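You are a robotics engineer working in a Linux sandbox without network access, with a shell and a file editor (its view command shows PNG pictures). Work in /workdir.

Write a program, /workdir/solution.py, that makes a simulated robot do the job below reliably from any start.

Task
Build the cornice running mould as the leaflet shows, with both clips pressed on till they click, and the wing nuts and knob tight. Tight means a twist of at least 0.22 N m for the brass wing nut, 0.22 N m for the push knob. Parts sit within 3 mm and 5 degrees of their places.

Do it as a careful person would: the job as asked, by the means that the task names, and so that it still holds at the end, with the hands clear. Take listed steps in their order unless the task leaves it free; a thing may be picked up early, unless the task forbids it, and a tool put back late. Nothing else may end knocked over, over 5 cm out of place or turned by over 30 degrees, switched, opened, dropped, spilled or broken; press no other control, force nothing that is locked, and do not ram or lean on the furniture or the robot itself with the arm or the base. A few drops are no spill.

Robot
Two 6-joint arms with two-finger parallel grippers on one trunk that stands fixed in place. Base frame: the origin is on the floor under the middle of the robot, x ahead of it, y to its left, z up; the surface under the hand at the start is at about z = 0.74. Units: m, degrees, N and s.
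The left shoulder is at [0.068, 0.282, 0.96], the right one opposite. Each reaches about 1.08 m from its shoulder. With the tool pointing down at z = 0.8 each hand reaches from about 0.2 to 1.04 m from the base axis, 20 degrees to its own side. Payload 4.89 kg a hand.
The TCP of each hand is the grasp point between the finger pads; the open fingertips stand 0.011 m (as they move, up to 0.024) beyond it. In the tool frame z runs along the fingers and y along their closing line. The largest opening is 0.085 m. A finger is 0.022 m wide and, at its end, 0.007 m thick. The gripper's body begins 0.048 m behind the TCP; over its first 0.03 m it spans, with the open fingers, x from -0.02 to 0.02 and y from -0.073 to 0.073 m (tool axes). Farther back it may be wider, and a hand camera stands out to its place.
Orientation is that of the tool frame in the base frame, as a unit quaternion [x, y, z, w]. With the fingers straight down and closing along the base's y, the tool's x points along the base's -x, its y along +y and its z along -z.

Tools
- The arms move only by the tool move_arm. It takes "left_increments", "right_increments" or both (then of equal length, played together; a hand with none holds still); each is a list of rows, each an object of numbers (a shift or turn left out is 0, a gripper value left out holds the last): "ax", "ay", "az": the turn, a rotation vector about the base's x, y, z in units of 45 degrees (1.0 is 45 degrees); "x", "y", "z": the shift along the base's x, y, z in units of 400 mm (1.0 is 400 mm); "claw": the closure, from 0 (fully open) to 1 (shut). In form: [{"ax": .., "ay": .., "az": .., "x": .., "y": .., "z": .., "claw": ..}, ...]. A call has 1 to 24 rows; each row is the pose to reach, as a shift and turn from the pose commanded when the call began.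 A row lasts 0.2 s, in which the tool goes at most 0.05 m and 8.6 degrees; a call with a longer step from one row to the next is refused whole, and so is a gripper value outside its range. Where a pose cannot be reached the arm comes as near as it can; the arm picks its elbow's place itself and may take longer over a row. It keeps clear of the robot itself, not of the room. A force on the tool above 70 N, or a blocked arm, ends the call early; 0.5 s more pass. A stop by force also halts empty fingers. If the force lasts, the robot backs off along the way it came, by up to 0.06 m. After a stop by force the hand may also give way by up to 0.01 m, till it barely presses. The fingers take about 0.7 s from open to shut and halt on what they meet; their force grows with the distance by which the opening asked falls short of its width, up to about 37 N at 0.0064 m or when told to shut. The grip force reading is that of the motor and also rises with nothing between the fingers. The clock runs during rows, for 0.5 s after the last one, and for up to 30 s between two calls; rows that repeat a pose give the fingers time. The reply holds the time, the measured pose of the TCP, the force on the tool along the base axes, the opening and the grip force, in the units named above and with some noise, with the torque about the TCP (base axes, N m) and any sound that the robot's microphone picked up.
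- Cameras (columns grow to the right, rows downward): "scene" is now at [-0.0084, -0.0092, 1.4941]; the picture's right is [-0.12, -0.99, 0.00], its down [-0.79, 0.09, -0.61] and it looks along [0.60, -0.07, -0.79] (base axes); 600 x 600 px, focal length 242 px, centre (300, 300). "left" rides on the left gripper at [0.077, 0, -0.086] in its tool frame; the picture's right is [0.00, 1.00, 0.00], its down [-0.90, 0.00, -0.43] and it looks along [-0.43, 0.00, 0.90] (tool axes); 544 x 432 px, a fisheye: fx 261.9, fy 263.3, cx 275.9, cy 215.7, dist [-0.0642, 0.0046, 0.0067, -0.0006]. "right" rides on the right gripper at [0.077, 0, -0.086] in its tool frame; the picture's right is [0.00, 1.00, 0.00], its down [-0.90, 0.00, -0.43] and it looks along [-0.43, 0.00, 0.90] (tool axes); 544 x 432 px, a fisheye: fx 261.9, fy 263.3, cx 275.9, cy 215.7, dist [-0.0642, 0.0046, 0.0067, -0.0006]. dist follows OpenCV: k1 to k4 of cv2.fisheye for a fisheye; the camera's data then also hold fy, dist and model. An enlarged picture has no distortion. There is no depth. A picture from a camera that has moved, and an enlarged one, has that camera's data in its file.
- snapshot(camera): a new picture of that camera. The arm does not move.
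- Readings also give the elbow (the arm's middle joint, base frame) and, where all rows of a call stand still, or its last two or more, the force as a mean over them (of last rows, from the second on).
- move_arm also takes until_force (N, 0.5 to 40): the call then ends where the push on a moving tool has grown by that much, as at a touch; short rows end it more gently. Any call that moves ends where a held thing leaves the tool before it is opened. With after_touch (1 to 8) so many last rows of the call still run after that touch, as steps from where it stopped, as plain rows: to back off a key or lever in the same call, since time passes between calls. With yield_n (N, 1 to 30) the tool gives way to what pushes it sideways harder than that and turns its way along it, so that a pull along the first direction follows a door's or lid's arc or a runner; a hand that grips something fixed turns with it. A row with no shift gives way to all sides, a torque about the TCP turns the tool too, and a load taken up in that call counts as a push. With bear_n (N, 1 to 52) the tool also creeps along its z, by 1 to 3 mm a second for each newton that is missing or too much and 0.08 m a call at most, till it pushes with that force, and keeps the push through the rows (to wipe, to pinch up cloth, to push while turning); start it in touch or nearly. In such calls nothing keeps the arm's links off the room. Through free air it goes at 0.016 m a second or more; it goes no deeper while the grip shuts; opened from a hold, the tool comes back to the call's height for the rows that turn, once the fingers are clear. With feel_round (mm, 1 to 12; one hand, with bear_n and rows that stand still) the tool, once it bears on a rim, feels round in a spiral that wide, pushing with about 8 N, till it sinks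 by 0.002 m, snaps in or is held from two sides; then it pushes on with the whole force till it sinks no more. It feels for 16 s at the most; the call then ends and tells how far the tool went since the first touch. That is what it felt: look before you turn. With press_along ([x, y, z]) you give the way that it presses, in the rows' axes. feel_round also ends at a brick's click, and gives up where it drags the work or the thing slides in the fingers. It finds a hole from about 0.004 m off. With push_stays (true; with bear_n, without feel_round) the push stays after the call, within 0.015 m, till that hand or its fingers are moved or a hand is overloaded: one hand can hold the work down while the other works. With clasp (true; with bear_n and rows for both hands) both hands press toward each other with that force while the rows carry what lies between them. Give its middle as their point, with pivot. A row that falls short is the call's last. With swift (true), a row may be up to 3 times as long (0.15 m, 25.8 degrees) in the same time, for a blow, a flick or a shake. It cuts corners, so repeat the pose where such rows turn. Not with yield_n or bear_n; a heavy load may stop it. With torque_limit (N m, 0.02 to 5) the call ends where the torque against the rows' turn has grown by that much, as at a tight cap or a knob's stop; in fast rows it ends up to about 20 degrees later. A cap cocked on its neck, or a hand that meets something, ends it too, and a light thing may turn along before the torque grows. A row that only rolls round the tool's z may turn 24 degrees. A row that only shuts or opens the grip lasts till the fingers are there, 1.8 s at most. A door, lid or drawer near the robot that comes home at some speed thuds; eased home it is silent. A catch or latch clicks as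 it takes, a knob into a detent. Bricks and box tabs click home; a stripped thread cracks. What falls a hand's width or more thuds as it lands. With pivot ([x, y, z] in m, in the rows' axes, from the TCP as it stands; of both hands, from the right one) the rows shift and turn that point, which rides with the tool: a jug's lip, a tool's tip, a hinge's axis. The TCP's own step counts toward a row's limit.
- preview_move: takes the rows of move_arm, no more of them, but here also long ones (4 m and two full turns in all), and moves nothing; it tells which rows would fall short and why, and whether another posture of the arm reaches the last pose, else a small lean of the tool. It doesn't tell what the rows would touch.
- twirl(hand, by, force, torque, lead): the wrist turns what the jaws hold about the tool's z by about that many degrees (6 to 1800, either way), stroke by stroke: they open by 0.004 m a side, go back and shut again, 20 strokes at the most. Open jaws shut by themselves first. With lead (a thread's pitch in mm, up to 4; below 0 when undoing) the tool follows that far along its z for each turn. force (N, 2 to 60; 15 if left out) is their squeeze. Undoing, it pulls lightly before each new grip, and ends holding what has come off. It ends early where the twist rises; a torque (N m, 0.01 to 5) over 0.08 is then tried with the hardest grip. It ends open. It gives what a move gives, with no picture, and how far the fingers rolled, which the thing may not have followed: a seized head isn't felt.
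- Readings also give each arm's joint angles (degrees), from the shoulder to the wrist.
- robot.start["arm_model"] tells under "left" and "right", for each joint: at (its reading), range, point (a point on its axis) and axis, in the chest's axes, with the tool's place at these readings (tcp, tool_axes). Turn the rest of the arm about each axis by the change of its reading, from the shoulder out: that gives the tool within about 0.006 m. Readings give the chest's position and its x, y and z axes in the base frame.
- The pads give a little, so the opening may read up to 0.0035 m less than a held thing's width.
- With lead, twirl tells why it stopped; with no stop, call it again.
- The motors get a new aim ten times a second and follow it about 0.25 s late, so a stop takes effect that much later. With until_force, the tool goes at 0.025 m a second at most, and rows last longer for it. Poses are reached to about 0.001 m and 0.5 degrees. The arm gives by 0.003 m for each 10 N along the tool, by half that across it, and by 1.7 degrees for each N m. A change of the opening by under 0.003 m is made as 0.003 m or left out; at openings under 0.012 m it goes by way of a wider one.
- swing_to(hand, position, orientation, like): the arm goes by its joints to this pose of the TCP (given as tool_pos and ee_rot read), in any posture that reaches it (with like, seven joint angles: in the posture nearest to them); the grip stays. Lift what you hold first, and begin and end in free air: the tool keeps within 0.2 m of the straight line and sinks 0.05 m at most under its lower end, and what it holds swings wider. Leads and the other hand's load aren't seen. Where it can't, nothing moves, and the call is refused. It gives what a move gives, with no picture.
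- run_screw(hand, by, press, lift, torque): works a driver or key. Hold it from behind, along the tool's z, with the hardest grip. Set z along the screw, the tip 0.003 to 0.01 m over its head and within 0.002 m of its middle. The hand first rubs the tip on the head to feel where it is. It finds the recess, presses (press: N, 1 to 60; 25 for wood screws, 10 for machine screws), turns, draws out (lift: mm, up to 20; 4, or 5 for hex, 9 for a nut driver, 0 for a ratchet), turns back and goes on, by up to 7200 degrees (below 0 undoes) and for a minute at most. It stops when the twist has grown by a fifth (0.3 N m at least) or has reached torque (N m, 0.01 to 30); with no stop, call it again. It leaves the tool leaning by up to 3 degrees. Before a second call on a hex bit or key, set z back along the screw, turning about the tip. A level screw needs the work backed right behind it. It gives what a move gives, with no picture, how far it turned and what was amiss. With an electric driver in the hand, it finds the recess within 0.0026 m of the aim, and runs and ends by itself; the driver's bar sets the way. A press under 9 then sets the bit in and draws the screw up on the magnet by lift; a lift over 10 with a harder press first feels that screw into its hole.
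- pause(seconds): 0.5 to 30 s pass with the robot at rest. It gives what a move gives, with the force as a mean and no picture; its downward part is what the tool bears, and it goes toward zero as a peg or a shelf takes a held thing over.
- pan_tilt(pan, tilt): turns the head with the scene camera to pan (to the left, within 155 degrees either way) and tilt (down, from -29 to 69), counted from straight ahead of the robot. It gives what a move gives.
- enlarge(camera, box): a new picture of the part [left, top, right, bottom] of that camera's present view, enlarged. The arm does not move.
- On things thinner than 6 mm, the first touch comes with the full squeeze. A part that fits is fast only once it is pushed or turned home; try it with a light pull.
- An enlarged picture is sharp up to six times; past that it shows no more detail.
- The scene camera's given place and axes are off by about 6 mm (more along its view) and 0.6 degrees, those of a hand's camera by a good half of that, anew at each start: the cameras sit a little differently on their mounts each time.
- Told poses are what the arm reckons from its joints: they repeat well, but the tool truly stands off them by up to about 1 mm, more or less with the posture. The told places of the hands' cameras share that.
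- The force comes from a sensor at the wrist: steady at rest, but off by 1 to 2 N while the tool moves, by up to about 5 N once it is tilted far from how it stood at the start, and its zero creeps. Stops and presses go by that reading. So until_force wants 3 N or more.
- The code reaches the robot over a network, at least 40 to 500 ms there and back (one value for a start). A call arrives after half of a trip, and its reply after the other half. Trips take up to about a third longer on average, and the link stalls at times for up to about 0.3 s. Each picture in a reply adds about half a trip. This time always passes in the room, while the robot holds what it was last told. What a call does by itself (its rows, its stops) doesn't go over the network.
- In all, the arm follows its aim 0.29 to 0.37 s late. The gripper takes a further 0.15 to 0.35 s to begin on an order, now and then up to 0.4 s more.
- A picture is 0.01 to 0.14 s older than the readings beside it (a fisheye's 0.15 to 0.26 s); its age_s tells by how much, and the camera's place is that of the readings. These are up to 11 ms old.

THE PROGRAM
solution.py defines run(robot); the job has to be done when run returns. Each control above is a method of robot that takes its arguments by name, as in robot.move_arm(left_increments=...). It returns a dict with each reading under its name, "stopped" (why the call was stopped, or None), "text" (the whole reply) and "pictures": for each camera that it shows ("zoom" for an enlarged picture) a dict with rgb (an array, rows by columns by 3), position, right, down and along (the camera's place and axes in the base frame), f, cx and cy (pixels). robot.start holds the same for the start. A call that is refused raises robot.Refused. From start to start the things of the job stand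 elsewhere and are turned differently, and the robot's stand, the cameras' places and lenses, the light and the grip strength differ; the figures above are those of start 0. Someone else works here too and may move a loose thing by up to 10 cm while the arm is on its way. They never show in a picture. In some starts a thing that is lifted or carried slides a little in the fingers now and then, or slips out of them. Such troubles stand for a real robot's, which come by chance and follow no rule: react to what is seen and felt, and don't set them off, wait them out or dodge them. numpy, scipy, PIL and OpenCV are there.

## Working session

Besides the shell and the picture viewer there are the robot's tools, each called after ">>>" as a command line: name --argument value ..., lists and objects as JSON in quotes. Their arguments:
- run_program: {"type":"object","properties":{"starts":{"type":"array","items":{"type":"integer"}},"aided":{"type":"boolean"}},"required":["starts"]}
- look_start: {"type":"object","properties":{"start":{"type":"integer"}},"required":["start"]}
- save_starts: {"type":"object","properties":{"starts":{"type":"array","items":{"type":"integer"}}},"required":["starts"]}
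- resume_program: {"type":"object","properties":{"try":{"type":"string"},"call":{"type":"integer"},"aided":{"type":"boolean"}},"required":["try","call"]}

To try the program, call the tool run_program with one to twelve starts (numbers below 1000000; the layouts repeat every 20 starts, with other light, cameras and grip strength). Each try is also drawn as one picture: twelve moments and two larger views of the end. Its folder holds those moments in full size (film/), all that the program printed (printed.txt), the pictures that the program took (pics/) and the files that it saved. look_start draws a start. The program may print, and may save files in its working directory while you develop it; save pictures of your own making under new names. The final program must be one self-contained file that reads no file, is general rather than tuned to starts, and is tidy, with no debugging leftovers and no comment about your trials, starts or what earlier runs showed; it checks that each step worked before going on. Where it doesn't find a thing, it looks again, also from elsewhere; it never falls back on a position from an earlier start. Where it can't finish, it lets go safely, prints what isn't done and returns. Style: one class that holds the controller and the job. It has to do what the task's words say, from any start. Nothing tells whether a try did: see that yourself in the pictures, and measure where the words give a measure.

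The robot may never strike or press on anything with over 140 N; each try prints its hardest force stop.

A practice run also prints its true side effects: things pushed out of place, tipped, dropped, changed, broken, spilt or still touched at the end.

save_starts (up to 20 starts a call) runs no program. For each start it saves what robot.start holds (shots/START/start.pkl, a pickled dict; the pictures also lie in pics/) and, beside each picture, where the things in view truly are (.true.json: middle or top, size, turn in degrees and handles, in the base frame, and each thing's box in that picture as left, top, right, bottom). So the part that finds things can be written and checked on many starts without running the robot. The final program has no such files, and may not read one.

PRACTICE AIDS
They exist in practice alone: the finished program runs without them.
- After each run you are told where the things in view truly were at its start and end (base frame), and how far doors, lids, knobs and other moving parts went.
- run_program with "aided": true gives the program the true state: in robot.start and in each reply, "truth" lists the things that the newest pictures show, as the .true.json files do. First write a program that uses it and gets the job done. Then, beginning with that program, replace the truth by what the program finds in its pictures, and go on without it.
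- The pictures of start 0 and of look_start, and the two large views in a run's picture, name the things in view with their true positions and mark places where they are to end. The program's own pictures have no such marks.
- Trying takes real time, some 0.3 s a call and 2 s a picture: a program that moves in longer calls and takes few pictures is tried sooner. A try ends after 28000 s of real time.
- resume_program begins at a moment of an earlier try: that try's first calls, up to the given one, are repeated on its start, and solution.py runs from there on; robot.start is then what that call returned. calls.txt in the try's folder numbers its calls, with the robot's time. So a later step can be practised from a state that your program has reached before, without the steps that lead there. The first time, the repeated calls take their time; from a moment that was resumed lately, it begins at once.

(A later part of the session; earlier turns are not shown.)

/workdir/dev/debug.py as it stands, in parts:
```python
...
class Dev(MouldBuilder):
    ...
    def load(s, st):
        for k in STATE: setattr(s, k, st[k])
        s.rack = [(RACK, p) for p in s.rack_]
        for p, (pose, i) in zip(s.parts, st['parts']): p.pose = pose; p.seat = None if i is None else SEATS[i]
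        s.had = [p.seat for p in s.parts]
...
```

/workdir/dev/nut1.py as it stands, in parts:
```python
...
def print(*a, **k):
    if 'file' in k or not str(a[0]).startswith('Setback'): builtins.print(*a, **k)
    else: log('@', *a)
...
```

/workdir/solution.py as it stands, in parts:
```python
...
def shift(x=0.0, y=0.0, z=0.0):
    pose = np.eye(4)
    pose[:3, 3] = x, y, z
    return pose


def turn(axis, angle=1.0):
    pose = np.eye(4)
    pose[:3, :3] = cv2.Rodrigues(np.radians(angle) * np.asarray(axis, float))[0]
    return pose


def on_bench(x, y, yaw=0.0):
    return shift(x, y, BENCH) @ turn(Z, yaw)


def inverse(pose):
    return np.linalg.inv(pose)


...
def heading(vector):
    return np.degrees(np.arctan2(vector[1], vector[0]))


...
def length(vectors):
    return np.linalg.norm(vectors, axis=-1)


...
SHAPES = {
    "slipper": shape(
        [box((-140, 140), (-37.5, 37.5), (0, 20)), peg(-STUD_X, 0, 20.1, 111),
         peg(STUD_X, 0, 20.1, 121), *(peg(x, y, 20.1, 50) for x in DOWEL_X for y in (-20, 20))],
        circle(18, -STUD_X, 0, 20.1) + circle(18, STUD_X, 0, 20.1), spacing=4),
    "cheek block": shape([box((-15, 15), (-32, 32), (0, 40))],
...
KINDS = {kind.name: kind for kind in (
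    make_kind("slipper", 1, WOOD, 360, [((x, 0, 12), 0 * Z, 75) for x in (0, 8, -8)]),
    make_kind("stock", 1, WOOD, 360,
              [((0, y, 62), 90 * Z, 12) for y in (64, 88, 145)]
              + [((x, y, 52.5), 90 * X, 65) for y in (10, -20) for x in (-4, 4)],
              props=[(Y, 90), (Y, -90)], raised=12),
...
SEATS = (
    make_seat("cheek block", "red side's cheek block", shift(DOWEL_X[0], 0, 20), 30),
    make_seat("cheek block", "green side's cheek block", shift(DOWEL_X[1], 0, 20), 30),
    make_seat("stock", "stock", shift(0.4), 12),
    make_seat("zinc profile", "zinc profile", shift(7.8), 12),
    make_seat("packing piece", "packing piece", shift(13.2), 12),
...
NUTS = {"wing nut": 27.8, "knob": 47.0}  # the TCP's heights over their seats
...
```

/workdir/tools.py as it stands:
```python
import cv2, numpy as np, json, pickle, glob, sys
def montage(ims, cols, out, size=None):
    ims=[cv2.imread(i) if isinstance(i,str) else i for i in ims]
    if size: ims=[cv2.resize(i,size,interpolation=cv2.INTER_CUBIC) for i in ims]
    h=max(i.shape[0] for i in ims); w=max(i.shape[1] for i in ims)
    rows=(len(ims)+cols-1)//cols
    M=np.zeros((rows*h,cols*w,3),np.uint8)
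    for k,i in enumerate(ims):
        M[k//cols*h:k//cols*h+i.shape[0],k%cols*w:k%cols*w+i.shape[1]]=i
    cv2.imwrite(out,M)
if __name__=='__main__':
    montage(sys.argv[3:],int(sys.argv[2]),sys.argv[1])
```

```bash
cd /workdir && ls runs/039_start90 && cat > tmp/chk.py <<'EOF'
import sys; sys.path.insert(0,'/workdir')
from solution import *
names=['slipper','cheek block','cheek block','stock','zinc profile','packing piece','red pillar','brace','green pillar','brace','clip','clip','wing nut','wing nut','knob']
D={90:"279 44 800 -90;279 11 780 -90;279 66 780 -90;344 45 799 -90;343 37 782 -90;279 31 793 -90;279 159 792 0;336 102 830 -45;278 -70 797 0;336 -12 840 -135;348 44 822 90;447 44 822 -90;278 -71 855 0;279 159 845 0;394 45 868 0",
91:"415 45 800 -61;431 17 780 -61;404 64 780 119;471 77 799 -61;476 71 782 -61;422 34 793 -60;359 146 792 0;494 24 840 -106;471 -54 797 0;438 123 830 164;475 78 822 -61;562 126 822 -61;359 146 845 0;472 -55 855 0;515 101 868 0",
92:"280 10 800 -85;278 32 780 -86;282 -23 780 -85;344 16 800 -86;344 7 782 -85;281 -4 793 -85;270 124 792 0;341 -42 840 50;289 -105 797 0;333 72 830 -40;348 15 822 94;447 22 822 94;270 124 845 0;289 -105 855 0;394 19 868 0",
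93:"472 151 800 180;439 150 780 180;494 150 780 -1;472 86 799 179;464 86 782 180;458 150 793 -180;587 150 792 0;529 93 830 -135;357 150 797 0;415 93 840 135;470 -17 822 -1;471 82 822 179;587 151 845 0;357 151 855 0;472 36 868 0",
94:"354 60 800 -90;354 82 780 90;354 27 780 90;418 60 799 -91;419 52 782 -90;354 46 793 -90;355 174 792 0;412 117 830 -45;353 -56 797 0;412 3 840 45;422 59 822 -90;521 58 822 89;355 175 845 0;353 -55 855 0;468 59 868 0",
95:"279 44 800 -91;280 65 780 -91;278 10 780 -91;344 42 799 -92;344 34 782 -92;279 30 793 -91;282 158 792 0;335 -16 840 -137;276 -72 797 0;338 99 830 134;447 38 822 -92;348 41 822 88;282 158 845 0;277 -71 855 0;394 41 868 0",
96:"353 -59 800 180;320 -58 780 180;375 -59 780 180;352 -124 799 179;344 -123 782 179;340 -59 793 180;468 -60 792 0;409 -116 830 -136;238 -58 797 0;294 -116 840 -46;348 -227 822 -1;350 -128 822 -1;238 -58 855 0;468 -59 845 0;351 -174 868 0",
97:"370 92 800 179;392 92 780 -1;337 92 780 -1;370 27 799 179;362 27 782 179;356 92 793 180;485 90 792 0;427 34 830 -135;255 93 797 0;313 36 840 -46;369 23 822 180;367 -76 822 -1;485 90 845 0;255 93 855 0;369 -23 868 0",
98:"281 -45 800 -90;281 -23 780 -91;280 -78 780 -90;345 -46 799 -91;345 -54 782 -91;281 -59 793 -90;281 70 792 0;338 -103 840 -136;280 -160 797 0;339 12 830 -45;448 -49 822 89;349 -47 822 89;280 -160 855 0;281 70 845 0;395 -46 868 0",
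99:"309 70 800 -85;307 92 780 -84;312 37 780 96;374 77 799 -84;374 69 782 -85;311 57 793 -84;299 184 792 0;361 133 830 -40;320 -45 797 0;371 19 840 -129;476 86 822 95;378 76 822 96;320 -45 855 0;299 184 845 0;423 82 868 0"}
for s,d in D.items():
    P=[(n,shift(*v[:3])@turn(Z,v[3])) for n,v in zip(names,[list(map(float,r.split())) for r in d.split(';')])]
    M=P[0][1]@shift(*-SHAPES['slipper'].middle)
    N=sorted([p[:3,3] for n,p in P if n=='wing nut'],key=lambda p:p[2])
    M=on_bench(*((N[0]+N[1]+M[:3,3])/3)[:2],heading(N[1]-N[0]))
    out=[]
    for seat in SEATS:
        place=seat.place if seat.base=='slipper' else SEATS[2].place@seat.place
        if seat.name=='brace': place=shift(place[0,3]/2,57.5,place[2,3])@turn(Z,-45*np.sign(place[0,3]))
        want=place@shift(*SHAPES[seat.name].middle); rep=KINDS[seat.name].repeat
        e,y=min([((inverse(M)@p)[:3,3]-want[:3,3],heading((inverse(M@want)@p)[:3,0])) for n,p in P if n==seat.name],key=lambda c:length(c[0]))
        y=0 if seat.name in NUTS or not rep else (y+rep/2)%rep-rep/2
        out.append((length(e),seat.title,e.round(1),abs(y)))
    out.sort(key=lambda o:-o[0]); print(s,[(f'{o[0]:.1f}',o[1],o[2].tolist()) for o in out[:2]],'max yaw %.1f'%max(o[3] for o in out))
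EOF
python3 tmp/chk.py
```

```text
calls.txt
film
film.png
pics
printed.txt
solution.py
90 [('2.5', 'outer clip', [-2.4, 0.3, 0.2]), ('2.0', 'inner clip', [-2.0, 0.3, 0.2])] max yaw 0.2
91 [('1.4', 'inner clip', [-0.9, -1.0, 0.2]), ('1.3', 'stock', [-0.7, -1.0, -0.5])] max yaw 0.7
92 [('1.5', 'stock', [-1.4, -0.4, 0.5]), ('1.5', 'inner clip', [-1.4, -0.5, 0.2])] max yaw 0.7
93 [('1.3', 'packing piece', [0.8, 1.0, 0.0]), ('1.2', "red side's cheek block", [-0.6, 1.0, 0.0])] max yaw 1.0
94 [('1.6', 'inner clip', [-1.3, -1.0, 0.2]), ('1.5', 'outer clip', [-1.2, -1.0, 0.2])] max yaw 0.5
95 [('1.2', 'green pillar', [0.7, -0.8, -0.5]), ('1.1', "green side's cheek block", [0.9, -0.6, 0.0])] max yaw 0.7
96 [('2.6', 'outer clip', [2.6, 0.4, 0.2]), ('1.3', "red side's brace", [1.3, -0.4, 0.0])] max yaw 0.8
97 [('1.6', "green side's brace", [-1.2, -1.1, 0.0]), ('1.6', 'inner clip', [-1.6, -0.3, 0.2])] max yaw 0.7
98 [('1.7', 'outer clip', [1.6, -0.7, 0.2]), ('1.2', 'zinc profile', [0.9, -0.6, -0.5])] max yaw 0.8
99 [('2.8', 'outer clip', [-2.7, -0.5, 0.2]), ('2.5', 'knob', [-2.3, -0.7, -0.5])] max yaw 0.8
```

View /workdir/runs/039_start90/film.png

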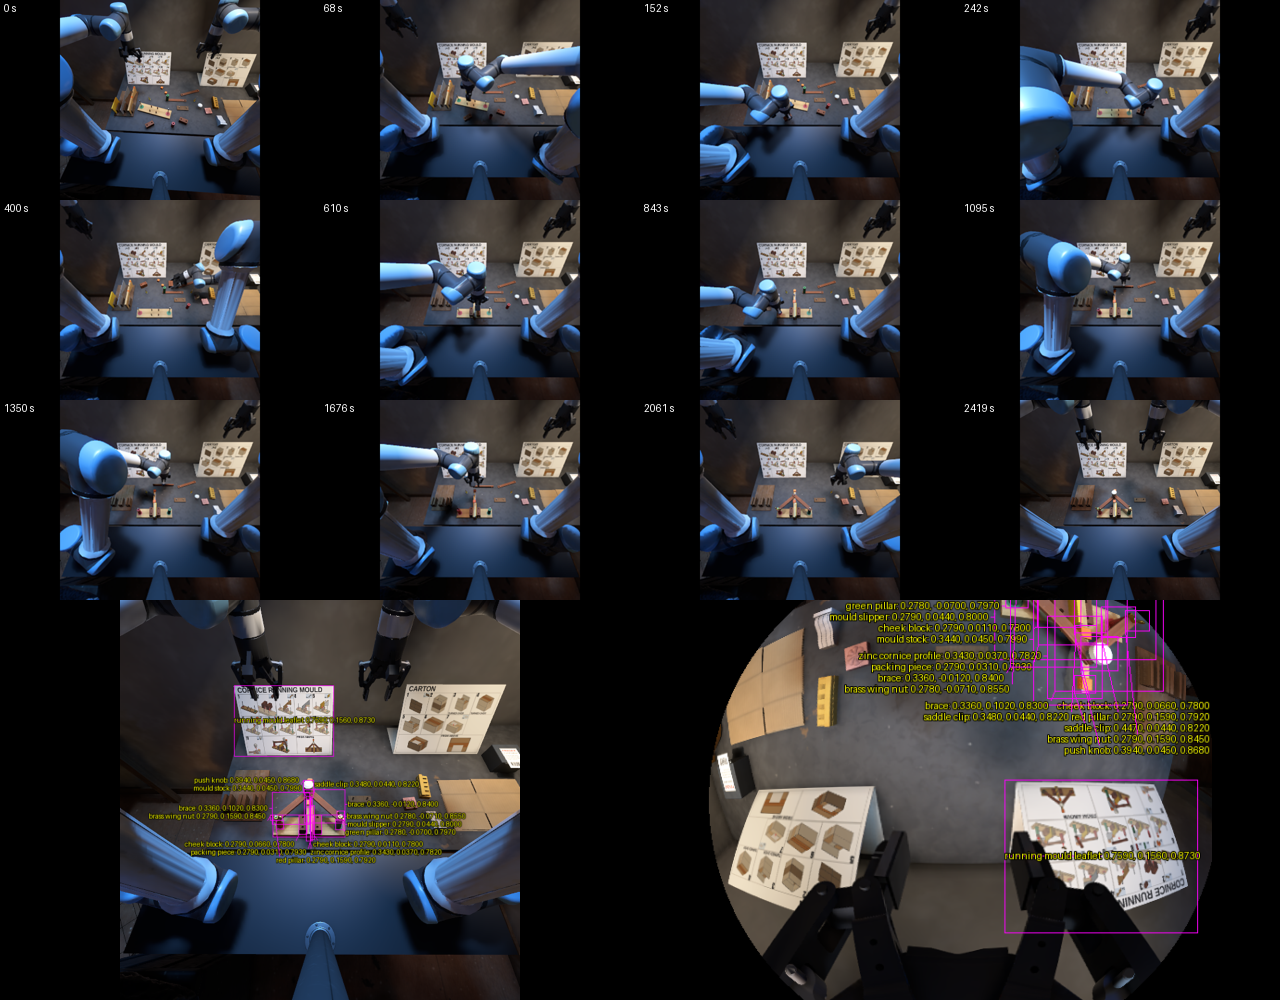

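```bash
cd /workdir && cat src/b_parts.py | sed -n 1,238p
```

```text
# ---------------------------------------------------------------------------- the kit

STUD_X, STUD_Y = 115.0, 115.0
DOWEL_X = (-21.4, 32.75)
PLATE_TOP = 85.0


def peg(x, y, bottom, top):
    return lathe([(4, bottom), (4, top - 2.5), (2.6, top)], x, y, sides=16)


def notched(thickness, near, far, top):
    """The part of a plate that straddles the slipper."""
    legs = [[(end, 8), (39.2 * side, 8), (37.7 * side, 11), (37.7 * side, 20), (end, 20)]
            for side, end in ((-1, near), (1, far))]
    body = [(near, 20), (far, 20), (far, top), (near, top)]
    return [sheet(thickness, outline) for outline in (body, *legs)]


def arch(thickness, underside):
    """The part of a plate that reaches out from the slipper, over an underside of (y, z)."""
    return [sheet(thickness, [(a, low), (b, next_low), (b, PLATE_TOP), (a, PLATE_TOP)])
            for (a, low), (b, next_low) in zip(underside, underside[1:]) if b > a]


def clip_marks():
    """The rims of the two orange patches on the stock."""
    top = PLATE_TOP + 0.1
    return [row for y in (61, 77, 160, 176)
            for row in edge_samples(np.array([-5, y, top]), np.array([5, y, top]), Z, Z, 1.5)]


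WING = [(6, 2.2), (15.7, 5), (21, 12), (19.7, 19), (14.3, 20), (6, 9.9)]
SHAPES = {
    "slipper": shape(
        [box((-140, 140), (-37.5, 37.5), (0, 20)), peg(-STUD_X, 0, 20.1, 111),
         peg(STUD_X, 0, 20.1, 121), *(peg(x, y, 20.1, 50) for x in DOWEL_X for y in (-20, 20))],
        circle(18, -STUD_X, 0, 20.1) + circle(18, STUD_X, 0, 20.1), spacing=4),
    "cheek block": shape([box((-15, 15), (-32, 32), (0, 40))],
                         bore(4.5, 0, -20, 40) + bore(4.5, 0, 20, 40)),
    "stock": shape(
        notched(12, -55, 49, PLATE_TOP) + [peg(0, STUD_Y, PLATE_TOP + 0.1, 119)]
        + arch(12, [(49, 57), (74.5, 54.5), (165, 12), (165, 0), (185, 0)]), clip_marks(), 4),
    "zinc profile": shape(
        notched(2.4, -55, 51.5, PLATE_TOP)
        + arch(2.4, [(51.5, 52), (65, 52), (65, 46), (80, 45.5), (116, 22.5), (131, 21.5),
                     (131, 16), (148, 12), (155, 4), (165, 4), (165, 0), (185, 0)]), spacing=4),
    "packing piece": shape(notched(8, -52, 52, 98), spacing=3),
    "clip": shape([box((-10.4, 10.4), (-10.7, 10.7), (14.3, 21.6)),
                   box((-10.4, -8), (-10.8, 10.8), (0, 14.3)),
                   box((8, 10.4), (-10.8, 10.8), (0, 14.3))], spacing=1.5),
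    "red pillar": shape([lathe([(12, 0), (12, 65)], sides=32)], bore(4.5, 0, 0, 65)),
    "green pillar": shape([lathe([(12, 0), (12, 75)], sides=32)], bore(4.5, 0, 0, 75)),
    "brace": shape([box((-94.3, 94.3), (-12, 12), (0, 10))],
                   bore(5.1, -81.3, 0, 10) + bore(5.1, 81.3, 0, 10), spacing=3.5),
    "wing nut": shape([lathe([(8, 0), (8, 11)], sides=32),
                       *(apply(turn(Z, angle), sheet(3.7, WING)) for angle in (90, -90))],
                      bore(4.3, 0, 0, 11), spacing=1.5),
    "knob": shape([lathe([(12, 17), (19, 24.5), (19, 40.5), (12, 47)], sides=12),
                   lathe([(12, 0), (12, 17)], sides=24)], circle(4.3, 0, 0, 0, -Z), spacing=2),
}
RACK = shape([box((-31, 31), (-66, 196), (-12, 0)), box((-19, 19), (-36, 36), (0, 47))],
             spacing=50)
ZONE = shape([box((-160, 160), (-68, 68), (0, 10)),
              np.vstack([box((-165, 165), (-68, 60), (0, 10)), box((-40, 50), (212,), (0, 10))])],
             spacing=50)


def make_kind(name, count, colour, repeat, grips, tips=(), props=(), reversible=False, raised=0.0,
              rank_cost=0.3):
    """What is known of a kind of part.

    colour gives the ranges of its hue and saturation and its least brightness against the
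    bench; it looks the same when turned by repeat. Each grip is a point between the pads, the
    rotation vector that takes y to their closing line, and the width; each costs rank_cost more
    than the one before. tips are the turns with which it can be put on the bench, props further
    ones in which it may be found.
    """
    form = SHAPES[name]
    rests = [turn(*tip) @ shift(*-form.middle) for tip in ((Z, 0), *tips, *props)]
    rests = [shift(z=-apply(rest, form.corners)[:, 2].min()) @ rest for rest in rests]
    rests[0] = shift(z=raised) @ rests[0]
    spins = [turn(Z, angle) for angle in range(0, 360, repeat or 30)]
    flip = shift(*form.middle) @ turn(X, 180) @ shift(*-form.middle)
    return SimpleNamespace(name=name, form=form, count=count, colour=colour, repeat=repeat,
                           grips=grips, rests=rests[:1 + len(tips)], lies=rests, spins=spins,
                           twins=spins + [flip @ spin for spin in spins] * reversible,
                           rank_cost=rank_cost)


WOOD, BROWN = (18, 75, 0.08, 0.85, 0.9), (-8, 27, 0.22, 1.1, 0)
FACET = turn(Z, 15)[:3, 1]  # the edge over which the knob tips
ON_ONE_WING = [(turn_between(np.eye(4), turn(X, 90) @ turn(Z, roll)),) for roll in (-17, 17)]
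PLATES = ("stock", "zinc profile", "packing piece")
KINDS = {kind.name: kind for kind in (
    make_kind("slipper", 1, WOOD, 360, [((x, 0, 12), 0 * Z, 75) for x in (0, 8, -8)]),
    make_kind("stock", 1, WOOD, 360,
              [((0, y, 62), 90 * Z, 12) for y in (64, 88, 145)]
              + [((x, y, 52.5), 90 * X, 65) for y in (10, -20) for x in (-4, 4)],
              props=[(Y, 90), (Y, -90)], raised=12),
    make_kind("packing piece", 1, (34, 68, 0.45, 1.1, 0), 180,
              [((0, y, z), 90 * Z, 8) for y, z in ((0, 83), (0, 95), (30, 83), (-30, 83))]
              + [((x, y, 59), 90 * X, 78) for y in (22, -22) for x in (-6, 6)],
              props=[(Y, 90)], raised=20),
    make_kind("zinc profile", 1, None, 360,
              [((0, y, z), 90 * Z, 2.4) for y, z in ((62, 73), (62, 88), (88, 73), (145, 73))]
              + [((x, y, PLATE_TOP - width / 2), 90 * X, width) for x in (0, -8, 8)
                 for y, width in ((10, 65), (118, 62.8), (-20, 65))], raised=12),
    make_kind("brace", 2, BROWN, 180,
              [((x, 0, 10.5), 0 * Z, 24) for x in (0, 15, -15, 30, -30)]
              + [((x, 12, 5), 90 * X, 10) for x in (0, 30, -30)],
              [(X, 90)], [(X, 55), (Y, 15), (Y, 30), (Y, 45)], True),
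    make_kind("cheek block", 2, BROWN, 180, [((0, 0, 20), 90 * Z, 30), ((0, 0, 20), 0 * Z, 64)],
              [(Y, 90), (X, 90)], [(Y, 25), (X, 25)], True),
    make_kind("red pillar", 1, (-18, 11, 0.33, 1.1, 0), 0,
              [((0, 0, z), 0 * Z, 24) for z in (48, 58, 36, 24)], [(Y, 90)], [(Y, 78)], True),
    make_kind("green pillar", 1, (80, 182, 0.17, 1.1, 0), 0,
              [((0, 0, z), 0 * Z, 24) for z in (58, 68, 44, 28)], [(Y, 90)], [(Y, 78)], True),
    make_kind("knob", 1, (-400, 400, -1, 0.42, 1.45), 30, [((0, 0, 32), 15 * Z, 38)],
              [(FACET, 74), (X, 180)], [(FACET, 90), (FACET, 136)]),
    make_kind("clip", 2, (4, 42, 0.28, 1.1, 0.7), 180,
              [((0, 0, 11), 90 * Z, 20.8), ((0, 0, 11), 0 * Z, 22), ((0, 0, 11), 90 * X, 22)],
              [(Y, 90), (X, 90), (X, 180)]),
    make_kind("wing nut", 2, (25, 72, 0.15, 1.1, 0.1), 180,
              [((0, 0, 10.5), 0 * Z, 16), ((0, 0, 12), 90 * Z, 42)],
              [(X, 32), (X, 90), (X, 124), (X, 180)], [(X, 143), *ON_ONE_WING], rank_cost=3))}


def make_seat(name, title, place, rise, base="slipper"):
    """A part's place on the slipper or the stock, and how far above it the part first enters."""
    spins = KINDS["knob" if name == "wing nut" else name].spins
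    return SimpleNamespace(name=name, title=title, place=place, rise=rise, base=base, spins=spins)


SEATS = (
    make_seat("cheek block", "red side's cheek block", shift(DOWEL_X[0], 0, 20), 30),
    make_seat("cheek block", "green side's cheek block", shift(DOWEL_X[1], 0, 20), 30),
    make_seat("stock", "stock", shift(0.4), 12),
    make_seat("zinc profile", "zinc profile", shift(7.8), 12),
    make_seat("packing piece", "packing piece", shift(13.2), 12),
    make_seat("clip", "inner clip", shift(1.3, 69, 71), 14, "stock"),
    make_seat("clip", "outer clip", shift(1.3, 168, 71), 14, "stock"),
    make_seat("red pillar", "red pillar", shift(-STUD_X, 0, 20), 91),
    make_seat("green pillar", "green pillar", shift(STUD_X, 0, 20), 101),
    make_seat("brace", "red side's brace", shift(-STUD_X, 0, 85), 34),
    make_seat("brace", "green side's brace", shift(STUD_X, 0, 95), 26),
    make_seat("wing nut", "red side's wing nut", shift(-STUD_X, 0, 95), 16),
    make_seat("wing nut", "green side's wing nut", shift(STUD_X, 0, 105), 16),
    make_seat("knob", "knob", shift(0, STUD_Y, 105), 14, "stock"))


# ---------------------------------------------------------------------------- the hand and arm

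FULL_OPENING = 85.3
WRIST = 242.0  # from the TCP back to the wrist's last bend
WRIST_POINTS = lathe([(55, 40 - WRIST), (55, -WRIST), (55, -40 - WRIST)], sides=12)
TRUNK = 242.0  # how near the wrist may come to the trunk's axis


def fingertip(opening):
    """How far the fingertips stand beyond the TCP."""
    return float(np.interp(opening, (0, 10, 21, 32, 43, 54, 64, 75, 85),
                           (24.0, 24.4, 24.3, 23.6, 22.2, 20.2, 17.8, 14.6, 11.0)))


def hand_solids(opening):
    """The gripper and its camera as convex solids in the tool's frame; the pads come first."""
    half, tip = opening / 2, fingertip(opening)
    elbow = 63 + opening / 8
    finger = [box((-11, 11), (half, half + 7), (tip - 38, tip)),
              box((-8, 8), (half + 7, half + 13.5), (tip - 42, tip - 6.5)),
              box((-18, 18), (half + 1, half + 30), (tip - 55, tip - 39)),
              np.vstack([box((-18, 18), (half + 1, half + 30), (tip - 55,)),
                         box((-18, 18), (6, elbow), (-62, -90))])]
    return [solid * (1, side, 1) for solid in finger for side in (-1, 1)] + [
        box((-20, 20), (-35, 35), (-90, -48)), lathe([(30, -80), (40, -97), (40, -190)], sides=8),
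        box((-56, -30), (-18, 18), (-126, -82)), box((38, 97), (-15, 15), (-128, -84))]


@functools.lru_cache(None)
def hand_cover(opening):
    """What of the hand its own camera sees."""
    return shape(hand_solids(opening)[:-1], spacing=50)


@functools.lru_cache(None)
def hand_points(opening):
    """Points all over the hand's surface."""
    points = []
    for corners in hand_solids(opening):
        faces = ConvexHull(corners).equations
        spacing = 5 if corners[:, 2].max() > -20 else 10
        grid = box(*(np.linspace(low, high, int((high - low) / spacing) + 2)
                     for low, high in zip(corners.min(0), corners.max(0))))
        depth = (grid @ faces[:, :3].T + faces[:, 3]).max(1)
        points += [corners, grid[(depth < 0.1) & (depth > -4)]]
    return np.vstack(points)


def make_arm(model, chest):
    """The six moving joints of an arm, in the base frame."""
    moving = [i for i, (low, high) in enumerate(model["range"]) if high > low]
    tool = shift(*1000 * np.array(model["tcp"]))
    tool[:3, :3] = Rotation.from_matrix(np.array(model["tool_axes"]).T).as_matrix()
    return SimpleNamespace(
        moving=moving, tool=chest @ tool, at=np.array(model["at"])[moving],
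        limits=np.array(model["range"])[moving],
        points=apply(chest, 1000 * np.array(model["point"])[moving]),
        axes=np.array(model["axis"])[moving] @ chest[:3, :3].T)


def forward(arm, angles):
    """The tool's pose, and a point and the axis of each joint."""
    chain, points, axes = np.eye(4), [], []
    for point, axis, angle in zip(arm.points, arm.axes, angles - arm.at):
        points.append(apply(chain, point))
        axes.append(chain[:3, :3] @ axis)
        chain = chain @ shift(*point) @ turn(axis, angle) @ shift(*-point)
    return chain @ arm.tool, np.array(points), np.array(axes)


def solve_arm(arm, goal, margin=0.0):
    """The joint angles that reach a pose with a margin to their ends, or None."""
    swing = heading(goal[:3, 3] - arm.points[0]) - heading(arm.tool[:3, 3] - arm.points[0])
    angles = arm.at + np.eye(6)[0] * swing * arm.axes[0, 2]
    for _ in range(25):
        tool, points, axes = forward(arm, angles)
        miss = np.concatenate([goal[:3, 3] - tool[:3, 3], 4 * turn_between(tool, goal)])
        if length(miss) < 0.2:
            angles[5] = wrap(angles[5])
            free = (angles > arm.limits[:, 0] + margin) & (angles < arm.limits[:, 1] - margin)
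            return angles if free.all() else None
        rates = np.hstack([np.radians(np.cross(axes, tool[:3, 3] - points)), 4 * axes]).T
        step = np.linalg.solve(rates.T @ rates + 0.02 * np.eye(6), rates.T @ miss)
        angles = angles + step * min(1, 30 / abs(step).max())
    return None
```

```bash
cd /workdir && sed -i 's/^    out.sort(key.*$/    print(s, "x:", " ".join(f"{o[2][0]:5.1f}" for o in out), "| y:", " ".join(f"{o[2][1]:4.1f}" for o in out[2:7]))/' tmp/chk.py && echo 'print([s.title for s in SEATS])' >> tmp/chk.py && python3 tmp/chk.py; ls start0 start0/pics shots/0 shots/0/pics; python3 -c "
import json;d=json.load(open('shots/0/pics/'+[f for f in __import__('os').listdir('shots/0/pics') if 'scene' in f and 'true' in f][0]));print(json.dumps(d)[:1500])"
```

```text
90 x:  -0.6   0.2  -1.7  -1.1  -0.2  -2.0  -2.4  -0.0  -1.0  -0.7  -1.7  -0.0   0.0  -1.9 | y:  0.3 -0.6  0.4  0.3  0.3
91 x:  -0.4  -0.4  -0.7  -0.4  -0.1  -0.9  -0.1  -0.4  -1.1   0.9  -0.4  -0.4   0.2  -0.1 | y: -1.0  0.5  0.3 -1.0 -0.6
92 x:  -1.0  -0.0  -1.4   0.2   0.5  -1.4  -0.2   0.3   0.0  -0.2  -0.9   0.3   0.0  -0.2 | y: -0.4 -1.1  0.2 -0.5 -0.2
93 x:  -0.6   0.2  -0.4   0.2   0.8  -0.7   0.3   0.0   0.0   0.5  -0.5   0.0   0.0  -0.4 | y:  0.0  0.0  1.0  0.0  0.0
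94 x:  -0.6   0.2  -1.0  -0.4   0.8  -1.3  -1.2   1.0   1.0  -0.0  -1.0  -0.0   0.0  -0.4 | y: -1.0  0.1  0.1 -1.0 -1.0
95 x:   0.1   0.9  -0.1   0.5   0.5  -0.5   0.3   0.6   0.7   0.9   0.9   0.6  -0.3  -0.2 | y: -0.3 -0.1 -0.0 -0.3 -0.2
96 x:  -0.6   0.3   0.3   0.9  -0.2   1.0   2.6  -0.0   0.0   1.3   1.3  -0.0   0.0   1.1 | y:  0.3 -0.6  0.4  0.3  0.4
97 x:  -0.6   0.3  -1.2  -0.6   0.8  -1.6  -0.9  -0.0   0.0  -0.2  -1.2  -0.0   0.0  -0.9 | y: -0.3 -0.2 -0.2 -0.3 -0.3
98 x:  -0.6   0.3   0.3   0.9   0.8   0.0   1.6  -0.0   0.0   0.2   0.3  -0.0   0.0   0.1 | y: -0.7 -0.6  0.4 -0.7 -0.7
99 x:  -1.1   0.0  -1.8  -1.2  -0.4  -1.7  -2.7   0.2   0.2  -0.9  -1.4   0.2   0.2  -2.3 | y:  0.1 -0.7  0.5 -0.0 -0.5
["red side's cheek block", "green side's cheek block", 'stock', 'zinc profile', 'packing piece', 'inner clip', 'outer clip', 'red pillar', 'green pillar', "red side's brace", "green side's brace", "red side's wing nut", "green side's wing nut", 'knob']
shots/0:
pics
start.pkl

shots/0/pics:
000_left.json
000_left.png
000_left.true.json
000_right.json
000_right.png
000_right.true.json
000_scene.json
000_scene.png
000_scene.true.json

start0:
pics

start0/pics:
000_left.json
000_left.png
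000_right.json
000_right.png
000_scene.json
000_scene.png
{"time_s": 0.0, "things": [{"name": "mould slipper", "centre": [0.294, 0.014, 0.8], "size": [0.28, 0.075, 0.121], "yaw": 108.0, "tilt": 0, "foot_top_z": [0.74, 0.861], "box": [236, 336, 326, 396]}, {"name": "cheek block", "centre": [0.273, -0.335, 0.76], "size": [0.03, 0.064, 0.04], "yaw": 43.0, "tilt": 0, "foot_top_z": [0.74, 0.78], "box": [379, 346, 400, 370]}, {"name": "cheek block", "centre": [0.621, -0.211, 0.76], "size": [0.03, 0.064, 0.04], "yaw": -87.0, "tilt": 0, "foot_top_z": [0.74, 0.78], "box": [326, 273, 337, 291]}, {"name": "mould stock", "centre": [0.435, 0.21, 0.811], "size": [0.012, 0.24, 0.119], "yaw": -90.0, "tilt": 0, "foot_top_z": [0.752, 0.871], "box": [211, 292, 228, 365]}, {"name": "zinc cornice profile", "centre": [0.435, 0.27, 0.794], "size": [0.002, 0.24, 0.085], "yaw": -90.0, "tilt": 0, "foot_top_z": [0.752, 0.837], "box": [192, 294, 210, 367]}, {"name": "packing piece", "centre": [0.37, 0.33, 0.805], "size": [0.008, 0.104, 0.09], "yaw": -90.0, "tilt": 0, "foot_top_z": [0.76, 0.85], "box": [169, 325, 188, 368]}, {"name": "red pillar", "centre": [0.469, 0.115, 0.751], "size": [0.024, 0.024, 0.065], "yaw": -89.0, "tilt": 90, "foot_top_z": [0.735, 0.767], "box": [247, 313, 254, 332]}, {"name": "brace", "centre": [0.528, -0.132, 0.745], "size": [0.189, 0.024, 0.01], "yaw": -91.0, "tilt": 0, "foot_top_z": [0.74, 0.75], "box": [291, 299, 340, 309]}, {"name": "green pillar", "centre": [0.411, -0.312, 0.777], "size": [0.024, 0.024, 0.075], "yaw": 41.0, "ti
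```

```bash
cd /workdir && ls runs/039_start99/pics | tail -50 | tr '\n' ' '; cat runs/039_start99/pics/$(ls runs/039_start99/pics | grep json | tail -1) | head -c 700; echo; cat dev/lib.py | head -40; sed -n 1,224p src/c_vision.py
```

```text
496_zoom.json 496_zoom.png 570_right.json 570_right.png 574_right.json 574_right.png 575_zoom.json 575_zoom.png 577_right.json 577_right.png 578_zoom.json 578_zoom.png 585_right.json 585_right.png 586_zoom.json 586_zoom.png 589_right.json 589_right.png 590_zoom.json 590_zoom.png 669_right.json 669_right.png 673_right.json 673_right.png 675_zoom.json 675_zoom.png 677_right.json 677_right.png 678_zoom.json 678_zoom.png 684_right.json 684_right.png 693_right.json 693_right.png 694_zoom.json 694_zoom.png 696_right.json 696_right.png 697_zoom.json 697_zoom.png 704_right.json 704_right.png 705_zoom.json 705_zoom.png 708_right.json 708_right.png 709_zoom.json 709_zoom.png 763_right.json 763_right.png {"position": [0.4991, 0.0862, 1.0284], "right": [0.0577, -0.9983, -0.0013], "down": [-0.8992, -0.0525, 0.4344], "along": [-0.4338, -0.0239, -0.9007], "f": 261.9, "cx": 275.9, "cy": 215.7, "fy": 263.3, "dist": [-0.0642, 0.0046, 0.0067, -0.0006], "model": "fisheye", "age_s": 0.208}
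import pickle,time,sys,glob,json,os
exec(compile(''.join(open(_f).read() for _f in sorted(glob.glob('/workdir/src/[a-z]_*.py'))),'/workdir/solution.py','exec'))
sys.path.insert(0,'/workdir')
from tools import montage
np.set_printoptions(precision=2,suppress=True,linewidth=170)
KIND={'mould slipper':'slipper','cheek block':'cheek block','mould stock':'stock','zinc cornice profile':'zinc profile','packing piece':'packing piece','red pillar':'red pillar','green pillar':'green pillar','brace':'brace','saddle clip':'clip','brass wing nut':'wing nut','push knob':'knob'}
def true_things(T):
    out=[]
    for t in T:
        if t['name'] in KIND:
            k=KIND[t['name']]
            out.append((k,shift(*1000*np.array(t['centre']))@turn(Z,t['yaw'])@shift(*-SHAPES[k].middle),t['tilt']))
    return out
def draw(v,things,scale=1.5,col=(0,255,0),gamma=1):
    im=cv2.resize((255*(v.rgb[...,::-1].clip(0,255)/255)**gamma).astype('u1'),None,fx=scale,fy=scale,interpolation=cv2.INTER_CUBIC)
    for f,p in things:
        e=visible_edges(v,f,p,things)
        for u in (project(v,apply(p,e[:,0]))+.5)*scale-.5:
            x,y=np.round(u).astype(int); im[y:y+1+(scale>2),x:x+1+(scale>2)]=col
    return im
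def load8(s):
    log=pickle.load(open(f'/workdir/runs/008_start{s}/log.pkl','rb')); V=[]
    for tag,cam,pic,T,tool,op in log:
        v=make_view(pic,cam); v.tag=tag; v.tool=tool
        if tool is not None: v.covers=[(hand_cover(round(op)),tool)]
        V.append(v)
    return V,true_things(log[0][3])
def form_of(n): return RACK if n=='rack' else SHAPES[n]
class Run:
    def __init__(s,name):
        s.dir=sorted(glob.glob(f'/workdir/runs/*{name}'))[-1]; s.V,s.F=pickle.load(open(s.dir+'/log.pkl','rb'))
    def view(s,i,pose=None):
        pic,cam,tool,op,p,call=s.V[i]; v=make_view(dict(pic,rgb=cv2.imdecode(pic['rgb'],1)),cam); v.pose=p if pose is None else pose; v.tool=tool; v.call=call; v.id=i; v.opening=op
        if tool is not None: v.covers=[(hand_cover(round(op)),tool)]
        return v
    def fit(s,k):
        f=SimpleNamespace(**s.F[k]); f.views=[s.view(*a) for a in f.views]; f.form=SHAPES[f.name]; f.others=[(form_of(n),p) for n,p in f.others]; return f
    def show(s,k,which=-1,size=500,gamma=.6,start=True):
        f=s.fit(k); v=moved_view(f.views[which],f.mount)
        return overlay(v,f.form,[(f.start,(0,0,255))]*start+[(f.pose,(0,255,0))],f.others,size,gamma,f'#{k}')


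# ---------------------------------------------------------------------------- cameras

def make_view(picture, camera):
    """A picture with its lens and its camera's pose (x right, y down, z along the view)."""
    told = np.eye(4)
    axes = np.array([picture["right"], picture["down"], picture["along"]], float).T
    told[:3, :3] = Rotation.from_matrix(axes).as_matrix()
    told[:3, 3] = 1000 * np.array(picture["position"], float)
    focal = np.array([picture["f"], picture.get("fy", picture["f"])], float)
    return SimpleNamespace(
        camera=camera, told=told, pose=told, focal=focal, covers=[], cache={},
        centre=np.array([picture["cx"], picture["cy"]], float) - 0.5,
        fisheye=picture["dist"] if picture.get("model") == "fisheye" else None,
        rgb=cv2.GaussianBlur(np.asarray(picture["rgb"], np.float32), (0, 0), 0.6))


def distort(view, angle):
    return angle * (1 + sum(k * angle ** (2 * i + 2) for i, k in enumerate(view.fisheye)))


def project(view, points):
    local = (np.asarray(points, float) - view.pose[:3, 3]) @ view.pose[:3, :3]
    if view.fisheye is None:
        scale = 1 / np.maximum(local[..., 2], 1e-3)
    else:
        aside = length(local[..., :2]) + 1e-9
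        scale = distort(view, np.minimum(np.arctan2(aside, local[..., 2]), 1.6)) / aside
    return local[..., :2] * scale[..., None] * view.focal + view.centre


def camera_rays(view, pixels):
    """The unit rays through some pixels, in the camera's axes."""
    flat = (np.asarray(pixels, float) - view.centre) / view.focal
    depth = np.ones(flat.shape[:-1])
    if view.fisheye is not None:
        angles = np.linspace(0, 1.6, 800)
        angle = np.interp(length(flat), distort(view, angles), angles)
        flat, depth = unit(flat) * np.sin(angle)[..., None], np.cos(angle)
    return unit(np.concatenate([flat, np.asarray(depth)[..., None]], -1))


def at_height(view, pixels, height):
    """Where the rays through some pixels meet a level plane."""
    rays = camera_rays(view, pixels) @ view.pose[:3, :3].T
    reach = (height - view.pose[2, 3]) / np.minimum(rays[..., 2], -1e-3)
    return view.pose[:3, 3] + rays * reach[..., None]


def in_picture(view, pixels, border=4):
    size = np.array(view.rgb.shape[1::-1])
    inside = ((pixels > border) & (pixels < size - 1 - border)).all(-1)
    if view.fisheye is not None:
        inside &= length((pixels - view.centre) / view.focal) < 0.97
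    return inside


def sample(image, pixels, mode=cv2.INTER_LINEAR):
    """The image's values at an array of pixels."""
    grid = np.asarray(pixels, np.float32).reshape(len(pixels), -1, 2)
    values = cv2.remap(image, grid, None, mode, borderMode=cv2.BORDER_REPLICATE)
    return values.reshape(pixels.shape[:-1] + image.shape[2:])


# ---------------------------------------------------------------------------- fitting edges

def outline_edges(view, form, pose):
    """The edge samples of a shape that face a camera, in the shape's own frame."""
    eye = view.pose[:3, 3]
    sight = unit(apply(inverse(pose), eye) - form.edges[:, 0])
    facing = np.einsum("nkj,nj->nk", form.edges[:, 2:], sight)
    outline = (facing[:, 0] > 0) != (facing[:, 1] > 0)
    edges = form.edges[outline | (form.sharp & (facing.min(1) > 0.12)), :2]
    return edges[~hidden(apply(pose, edges[:, 0]), eye, [(form, pose)])]


def visible_edges(view, form, pose, others=()):
    """Those of them that show in the picture."""
    edges = outline_edges(view, form, pose)
    points = apply(pose, edges[:, 0])
    return edges[in_picture(view, project(view, points))
                 & ~hidden(points, view.pose[:3, 3], others)
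                 & ~hidden(points, view.pose[:3, 3], view.covers, margin=1.5)]


def edge_lines(view, pose, edges):
    """The pixel, direction and normal of each edge sample in the picture."""
    pixels = project(view, apply(pose, edges[:, 0]))
    along = unit(project(view, apply(pose, edges[:, 0] + 0.1 * edges[:, 1])) - pixels)
    return pixels, along, along[:, ::-1] * (1, -1)


def edge_maps(view):
    """For each of twelve directions, how clearly an edge with that normal shows at each pixel."""
    if "edges" not in view.cache:
        smooth = cv2.GaussianBlur(view.rgb, (0, 0), 0.6)
        dx, dy = (cv2.Sobel(smooth, cv2.CV_32F, *order, scale=1 / 8) for order in ((1, 0), (0, 1)))
        xx, yy, xy = (dx * dx).sum(2), (dy * dy).sum(2), (dx * dy).sum(2)
        power = np.hypot(xx - yy, 2 * xy) / (3 + 0.06 * length(smooth)) ** 2
        clarity = power / (0.4 + 0.5 * power + 0.5 * cv2.dilate(power, np.ones((3, 3))))
        angle = np.arctan2(2 * xy, xx - yy)
        view.cache["edges"] = np.array([
            255 * clarity * np.maximum(0, np.cos(angle - k * np.pi / 6)) ** 2 for k in range(12)
        ]).astype(np.uint8)
    return view.cache["edges"]


def edge_nearness(view, blur, known):
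    """For each of twelve normals, how near each pixel is to a lone edge of no known thing."""
    explained = np.zeros(view.rgb.shape[:2], np.uint8)
    for form, pose in known:
        for pixel in project(view, apply(pose, visible_edges(view, form, pose, known)[:, 0])):
            cv2.circle(explained, pixel.round().astype(int).tolist(), 2, 1, -1)
    ways = np.array([cv2.distanceTransform(np.uint8(layer < 110) | explained, cv2.DIST_L2, 3)
                     for layer in edge_maps(view)])
    near = 1 / (1 + (ways[:, 1:-1, 1:-1] / blur) ** 2)
    return np.pad(np.maximum(near - np.median(near, 0), 0), ((0, 0), (1, 1), (1, 1)))


def edge_scores(maps, pixels, across, radius):
    """How well edge samples lie on the edge maps, for each shift up to the radius."""
    layers = np.round(np.arctan2(across[:, 1], across[:, 0]) * 12 / np.pi).astype(int) % 12
    total = np.zeros((2 * radius + 1, 2 * radius + 1), np.float32)
    for layer, (u, v) in zip(layers, np.round(pixels).astype(int).tolist()):
        left, top = max(0, radius - u), max(0, radius - v)
        window = maps[layer, v - radius + top:v + radius + 1, u - radius + left:u + radius + 1]
        total[top:top + window.shape[0], left:left + window.shape[1]] += window
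    return total / (255 * len(pixels))


def peak(scores):
    """The shift with the best score, and that score."""
    row, column = np.unravel_index(scores.argmax(), scores.shape)
    return np.array([column, row]) - len(scores) // 2, scores[row, column]


def best_shift(view, pixels, across, radius):
    """The shift of the picture that lays some edge samples best on its edges."""
    rows, columns = np.mgrid[-radius:radius + 1, -radius:radius + 1]
    nearness = 1 - 0.15 * (rows ** 2 + columns ** 2) / radius ** 2
    scores = cv2.GaussianBlur(edge_scores(edge_maps(view), pixels, across, radius), (0, 0), 0.8)
    return peak(scores * nearness)[0]


def seek_edges(view, pixels, along, across, reach):
    """Looks for each edge within reach (pixels) across it.

    Gives the plane through the camera and the edge found, how far off it lay and how clear it is.
    """
    steps = np.arange(-np.ceil(reach) - 2, np.ceil(reach) + 2.1, 0.5)
    line = pixels[:, None] + steps[:, None] * across[:, None]
    profile = sum(sample(view.rgb, line + k * along[:, None], cv2.INTER_CUBIC)
                  for k in (-1.5, 0, 1.5)) / 3
    slope = length(profile[:, 2:] - profile[:, :-2])
    contrast = (slope / (3 + 0.06 * length(profile[:, 1:-1])))[:, 1:-1]
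    before, here, after = slope[:, :-2], slope[:, 1:-1], slope[:, 2:]
    clarity = np.where((here > before) & (here >= after), contrast ** 2 / (0.5 + contrast ** 2), 0)
    best = (clarity * np.exp(-0.5 * (steps[2:-2] / reach) ** 2)).argmax(1)
    pick = np.arange(len(best)), best
    bend = np.minimum(before[pick] - 2 * here[pick] + after[pick], -1e-6)
    offset = steps[2:-2][best] + np.clip(0.25 * (before[pick] - after[pick]) / bend, -0.25, 0.25)
    found = pixels + offset[:, None] * across
    planes = unit(np.cross(camera_rays(view, found - along), camera_rays(view, found + along)))
    return planes, offset, clarity[pick]


def nudge(frame, step):
    """The motion by a step (shift, then rotation vector) given in a frame."""
    return frame @ shift(*step[:3]) @ turn(step[3:]) @ inverse(frame)


def leverage(frame, points, normals):
    """How far points move along their normals for each unit of a step in a frame."""
    arms = np.cross(points - frame[:3, 3], normals)
    return np.hstack([normals @ frame[:3, :3], np.radians(arms @ frame[:3, :3])])


def fit(views, form, pose, play, others=(), reach=4.0, frame=None, mount_play=(0,) * 6):
    """Moves a shape till its edges lie on those in the views.

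    play tells how far the shape may be off along and about the axes of the frame (level, at
    its middle, if left out). With mount_play, the camera's place on its mount is fitted too.
    Gives the pose, the mount's correction, and the number of edge samples and their share found.
    """
    if frame is None:
        frame = shift(*apply(pose, form.middle))
    scale = np.concatenate([play, mount_play])
    state, start, mount = np.zeros(12), pose, np.eye(4)
    for stage, width in enumerate((3, 3, 2.5, 2, 1.5, 1.5)):
        normal, pull, found = np.eye(12), -state, []
        moved = [moved_view(view, mount) for view in views]
        if stage in (0, 2):
            shown = [visible_edges(view, form, pose, others) for view in moved]
        for view, edges in zip(moved, shown):
            if not len(edges):
                continue
            points = apply(pose, edges[:, 0])
            pixels, along, across = edge_lines(view, pose, edges)
            density = view.focal[0] / length(points - view.pose[:3, 3])
            grain = max(1.0, 0.25 * np.median(density))
            if stage == 0:
                pixels += best_shift(view, pixels, across, int(reach * np.median(density)) + 1)
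            span = width * grain
            planes, offset, clarity = seek_edges(view, pixels, along, across, span)
            normals = planes @ view.pose[:3, :3].T * density[:, None]
            miss = ((points - view.pose[:3, 3]) * normals).sum(1)
            rates = scale * np.hstack([leverage(frame, points, normals),
                                       -leverage(view.pose, points, normals)])
            weight = clarity ** 2 / (1 + (offset / (0.5 * span)) ** 2) ** 2 / span ** 2
            normal += rates.T @ (rates * weight[:, None])
            pull -= rates.T @ (weight * miss)
            found.append(clarity * np.exp(-0.5 * (offset / grain) ** 2))
        state = state + np.linalg.solve(normal, pull)
        pose = nudge(frame, (state * scale)[:6]) @ start
        mount = nudge(np.eye(4), (state * scale)[6:])
    count = sum(map(len, found))
    return SimpleNamespace(pose=pose, mount=mount, count=count,
                           support=sum(map(sum, found)) / max(count, 20),
                           weakest=min((share.mean() for share in found), default=0))


def moved_view(view, mount):
    return SimpleNamespace(**{**vars(view), "pose": view.pose @ mount})
```

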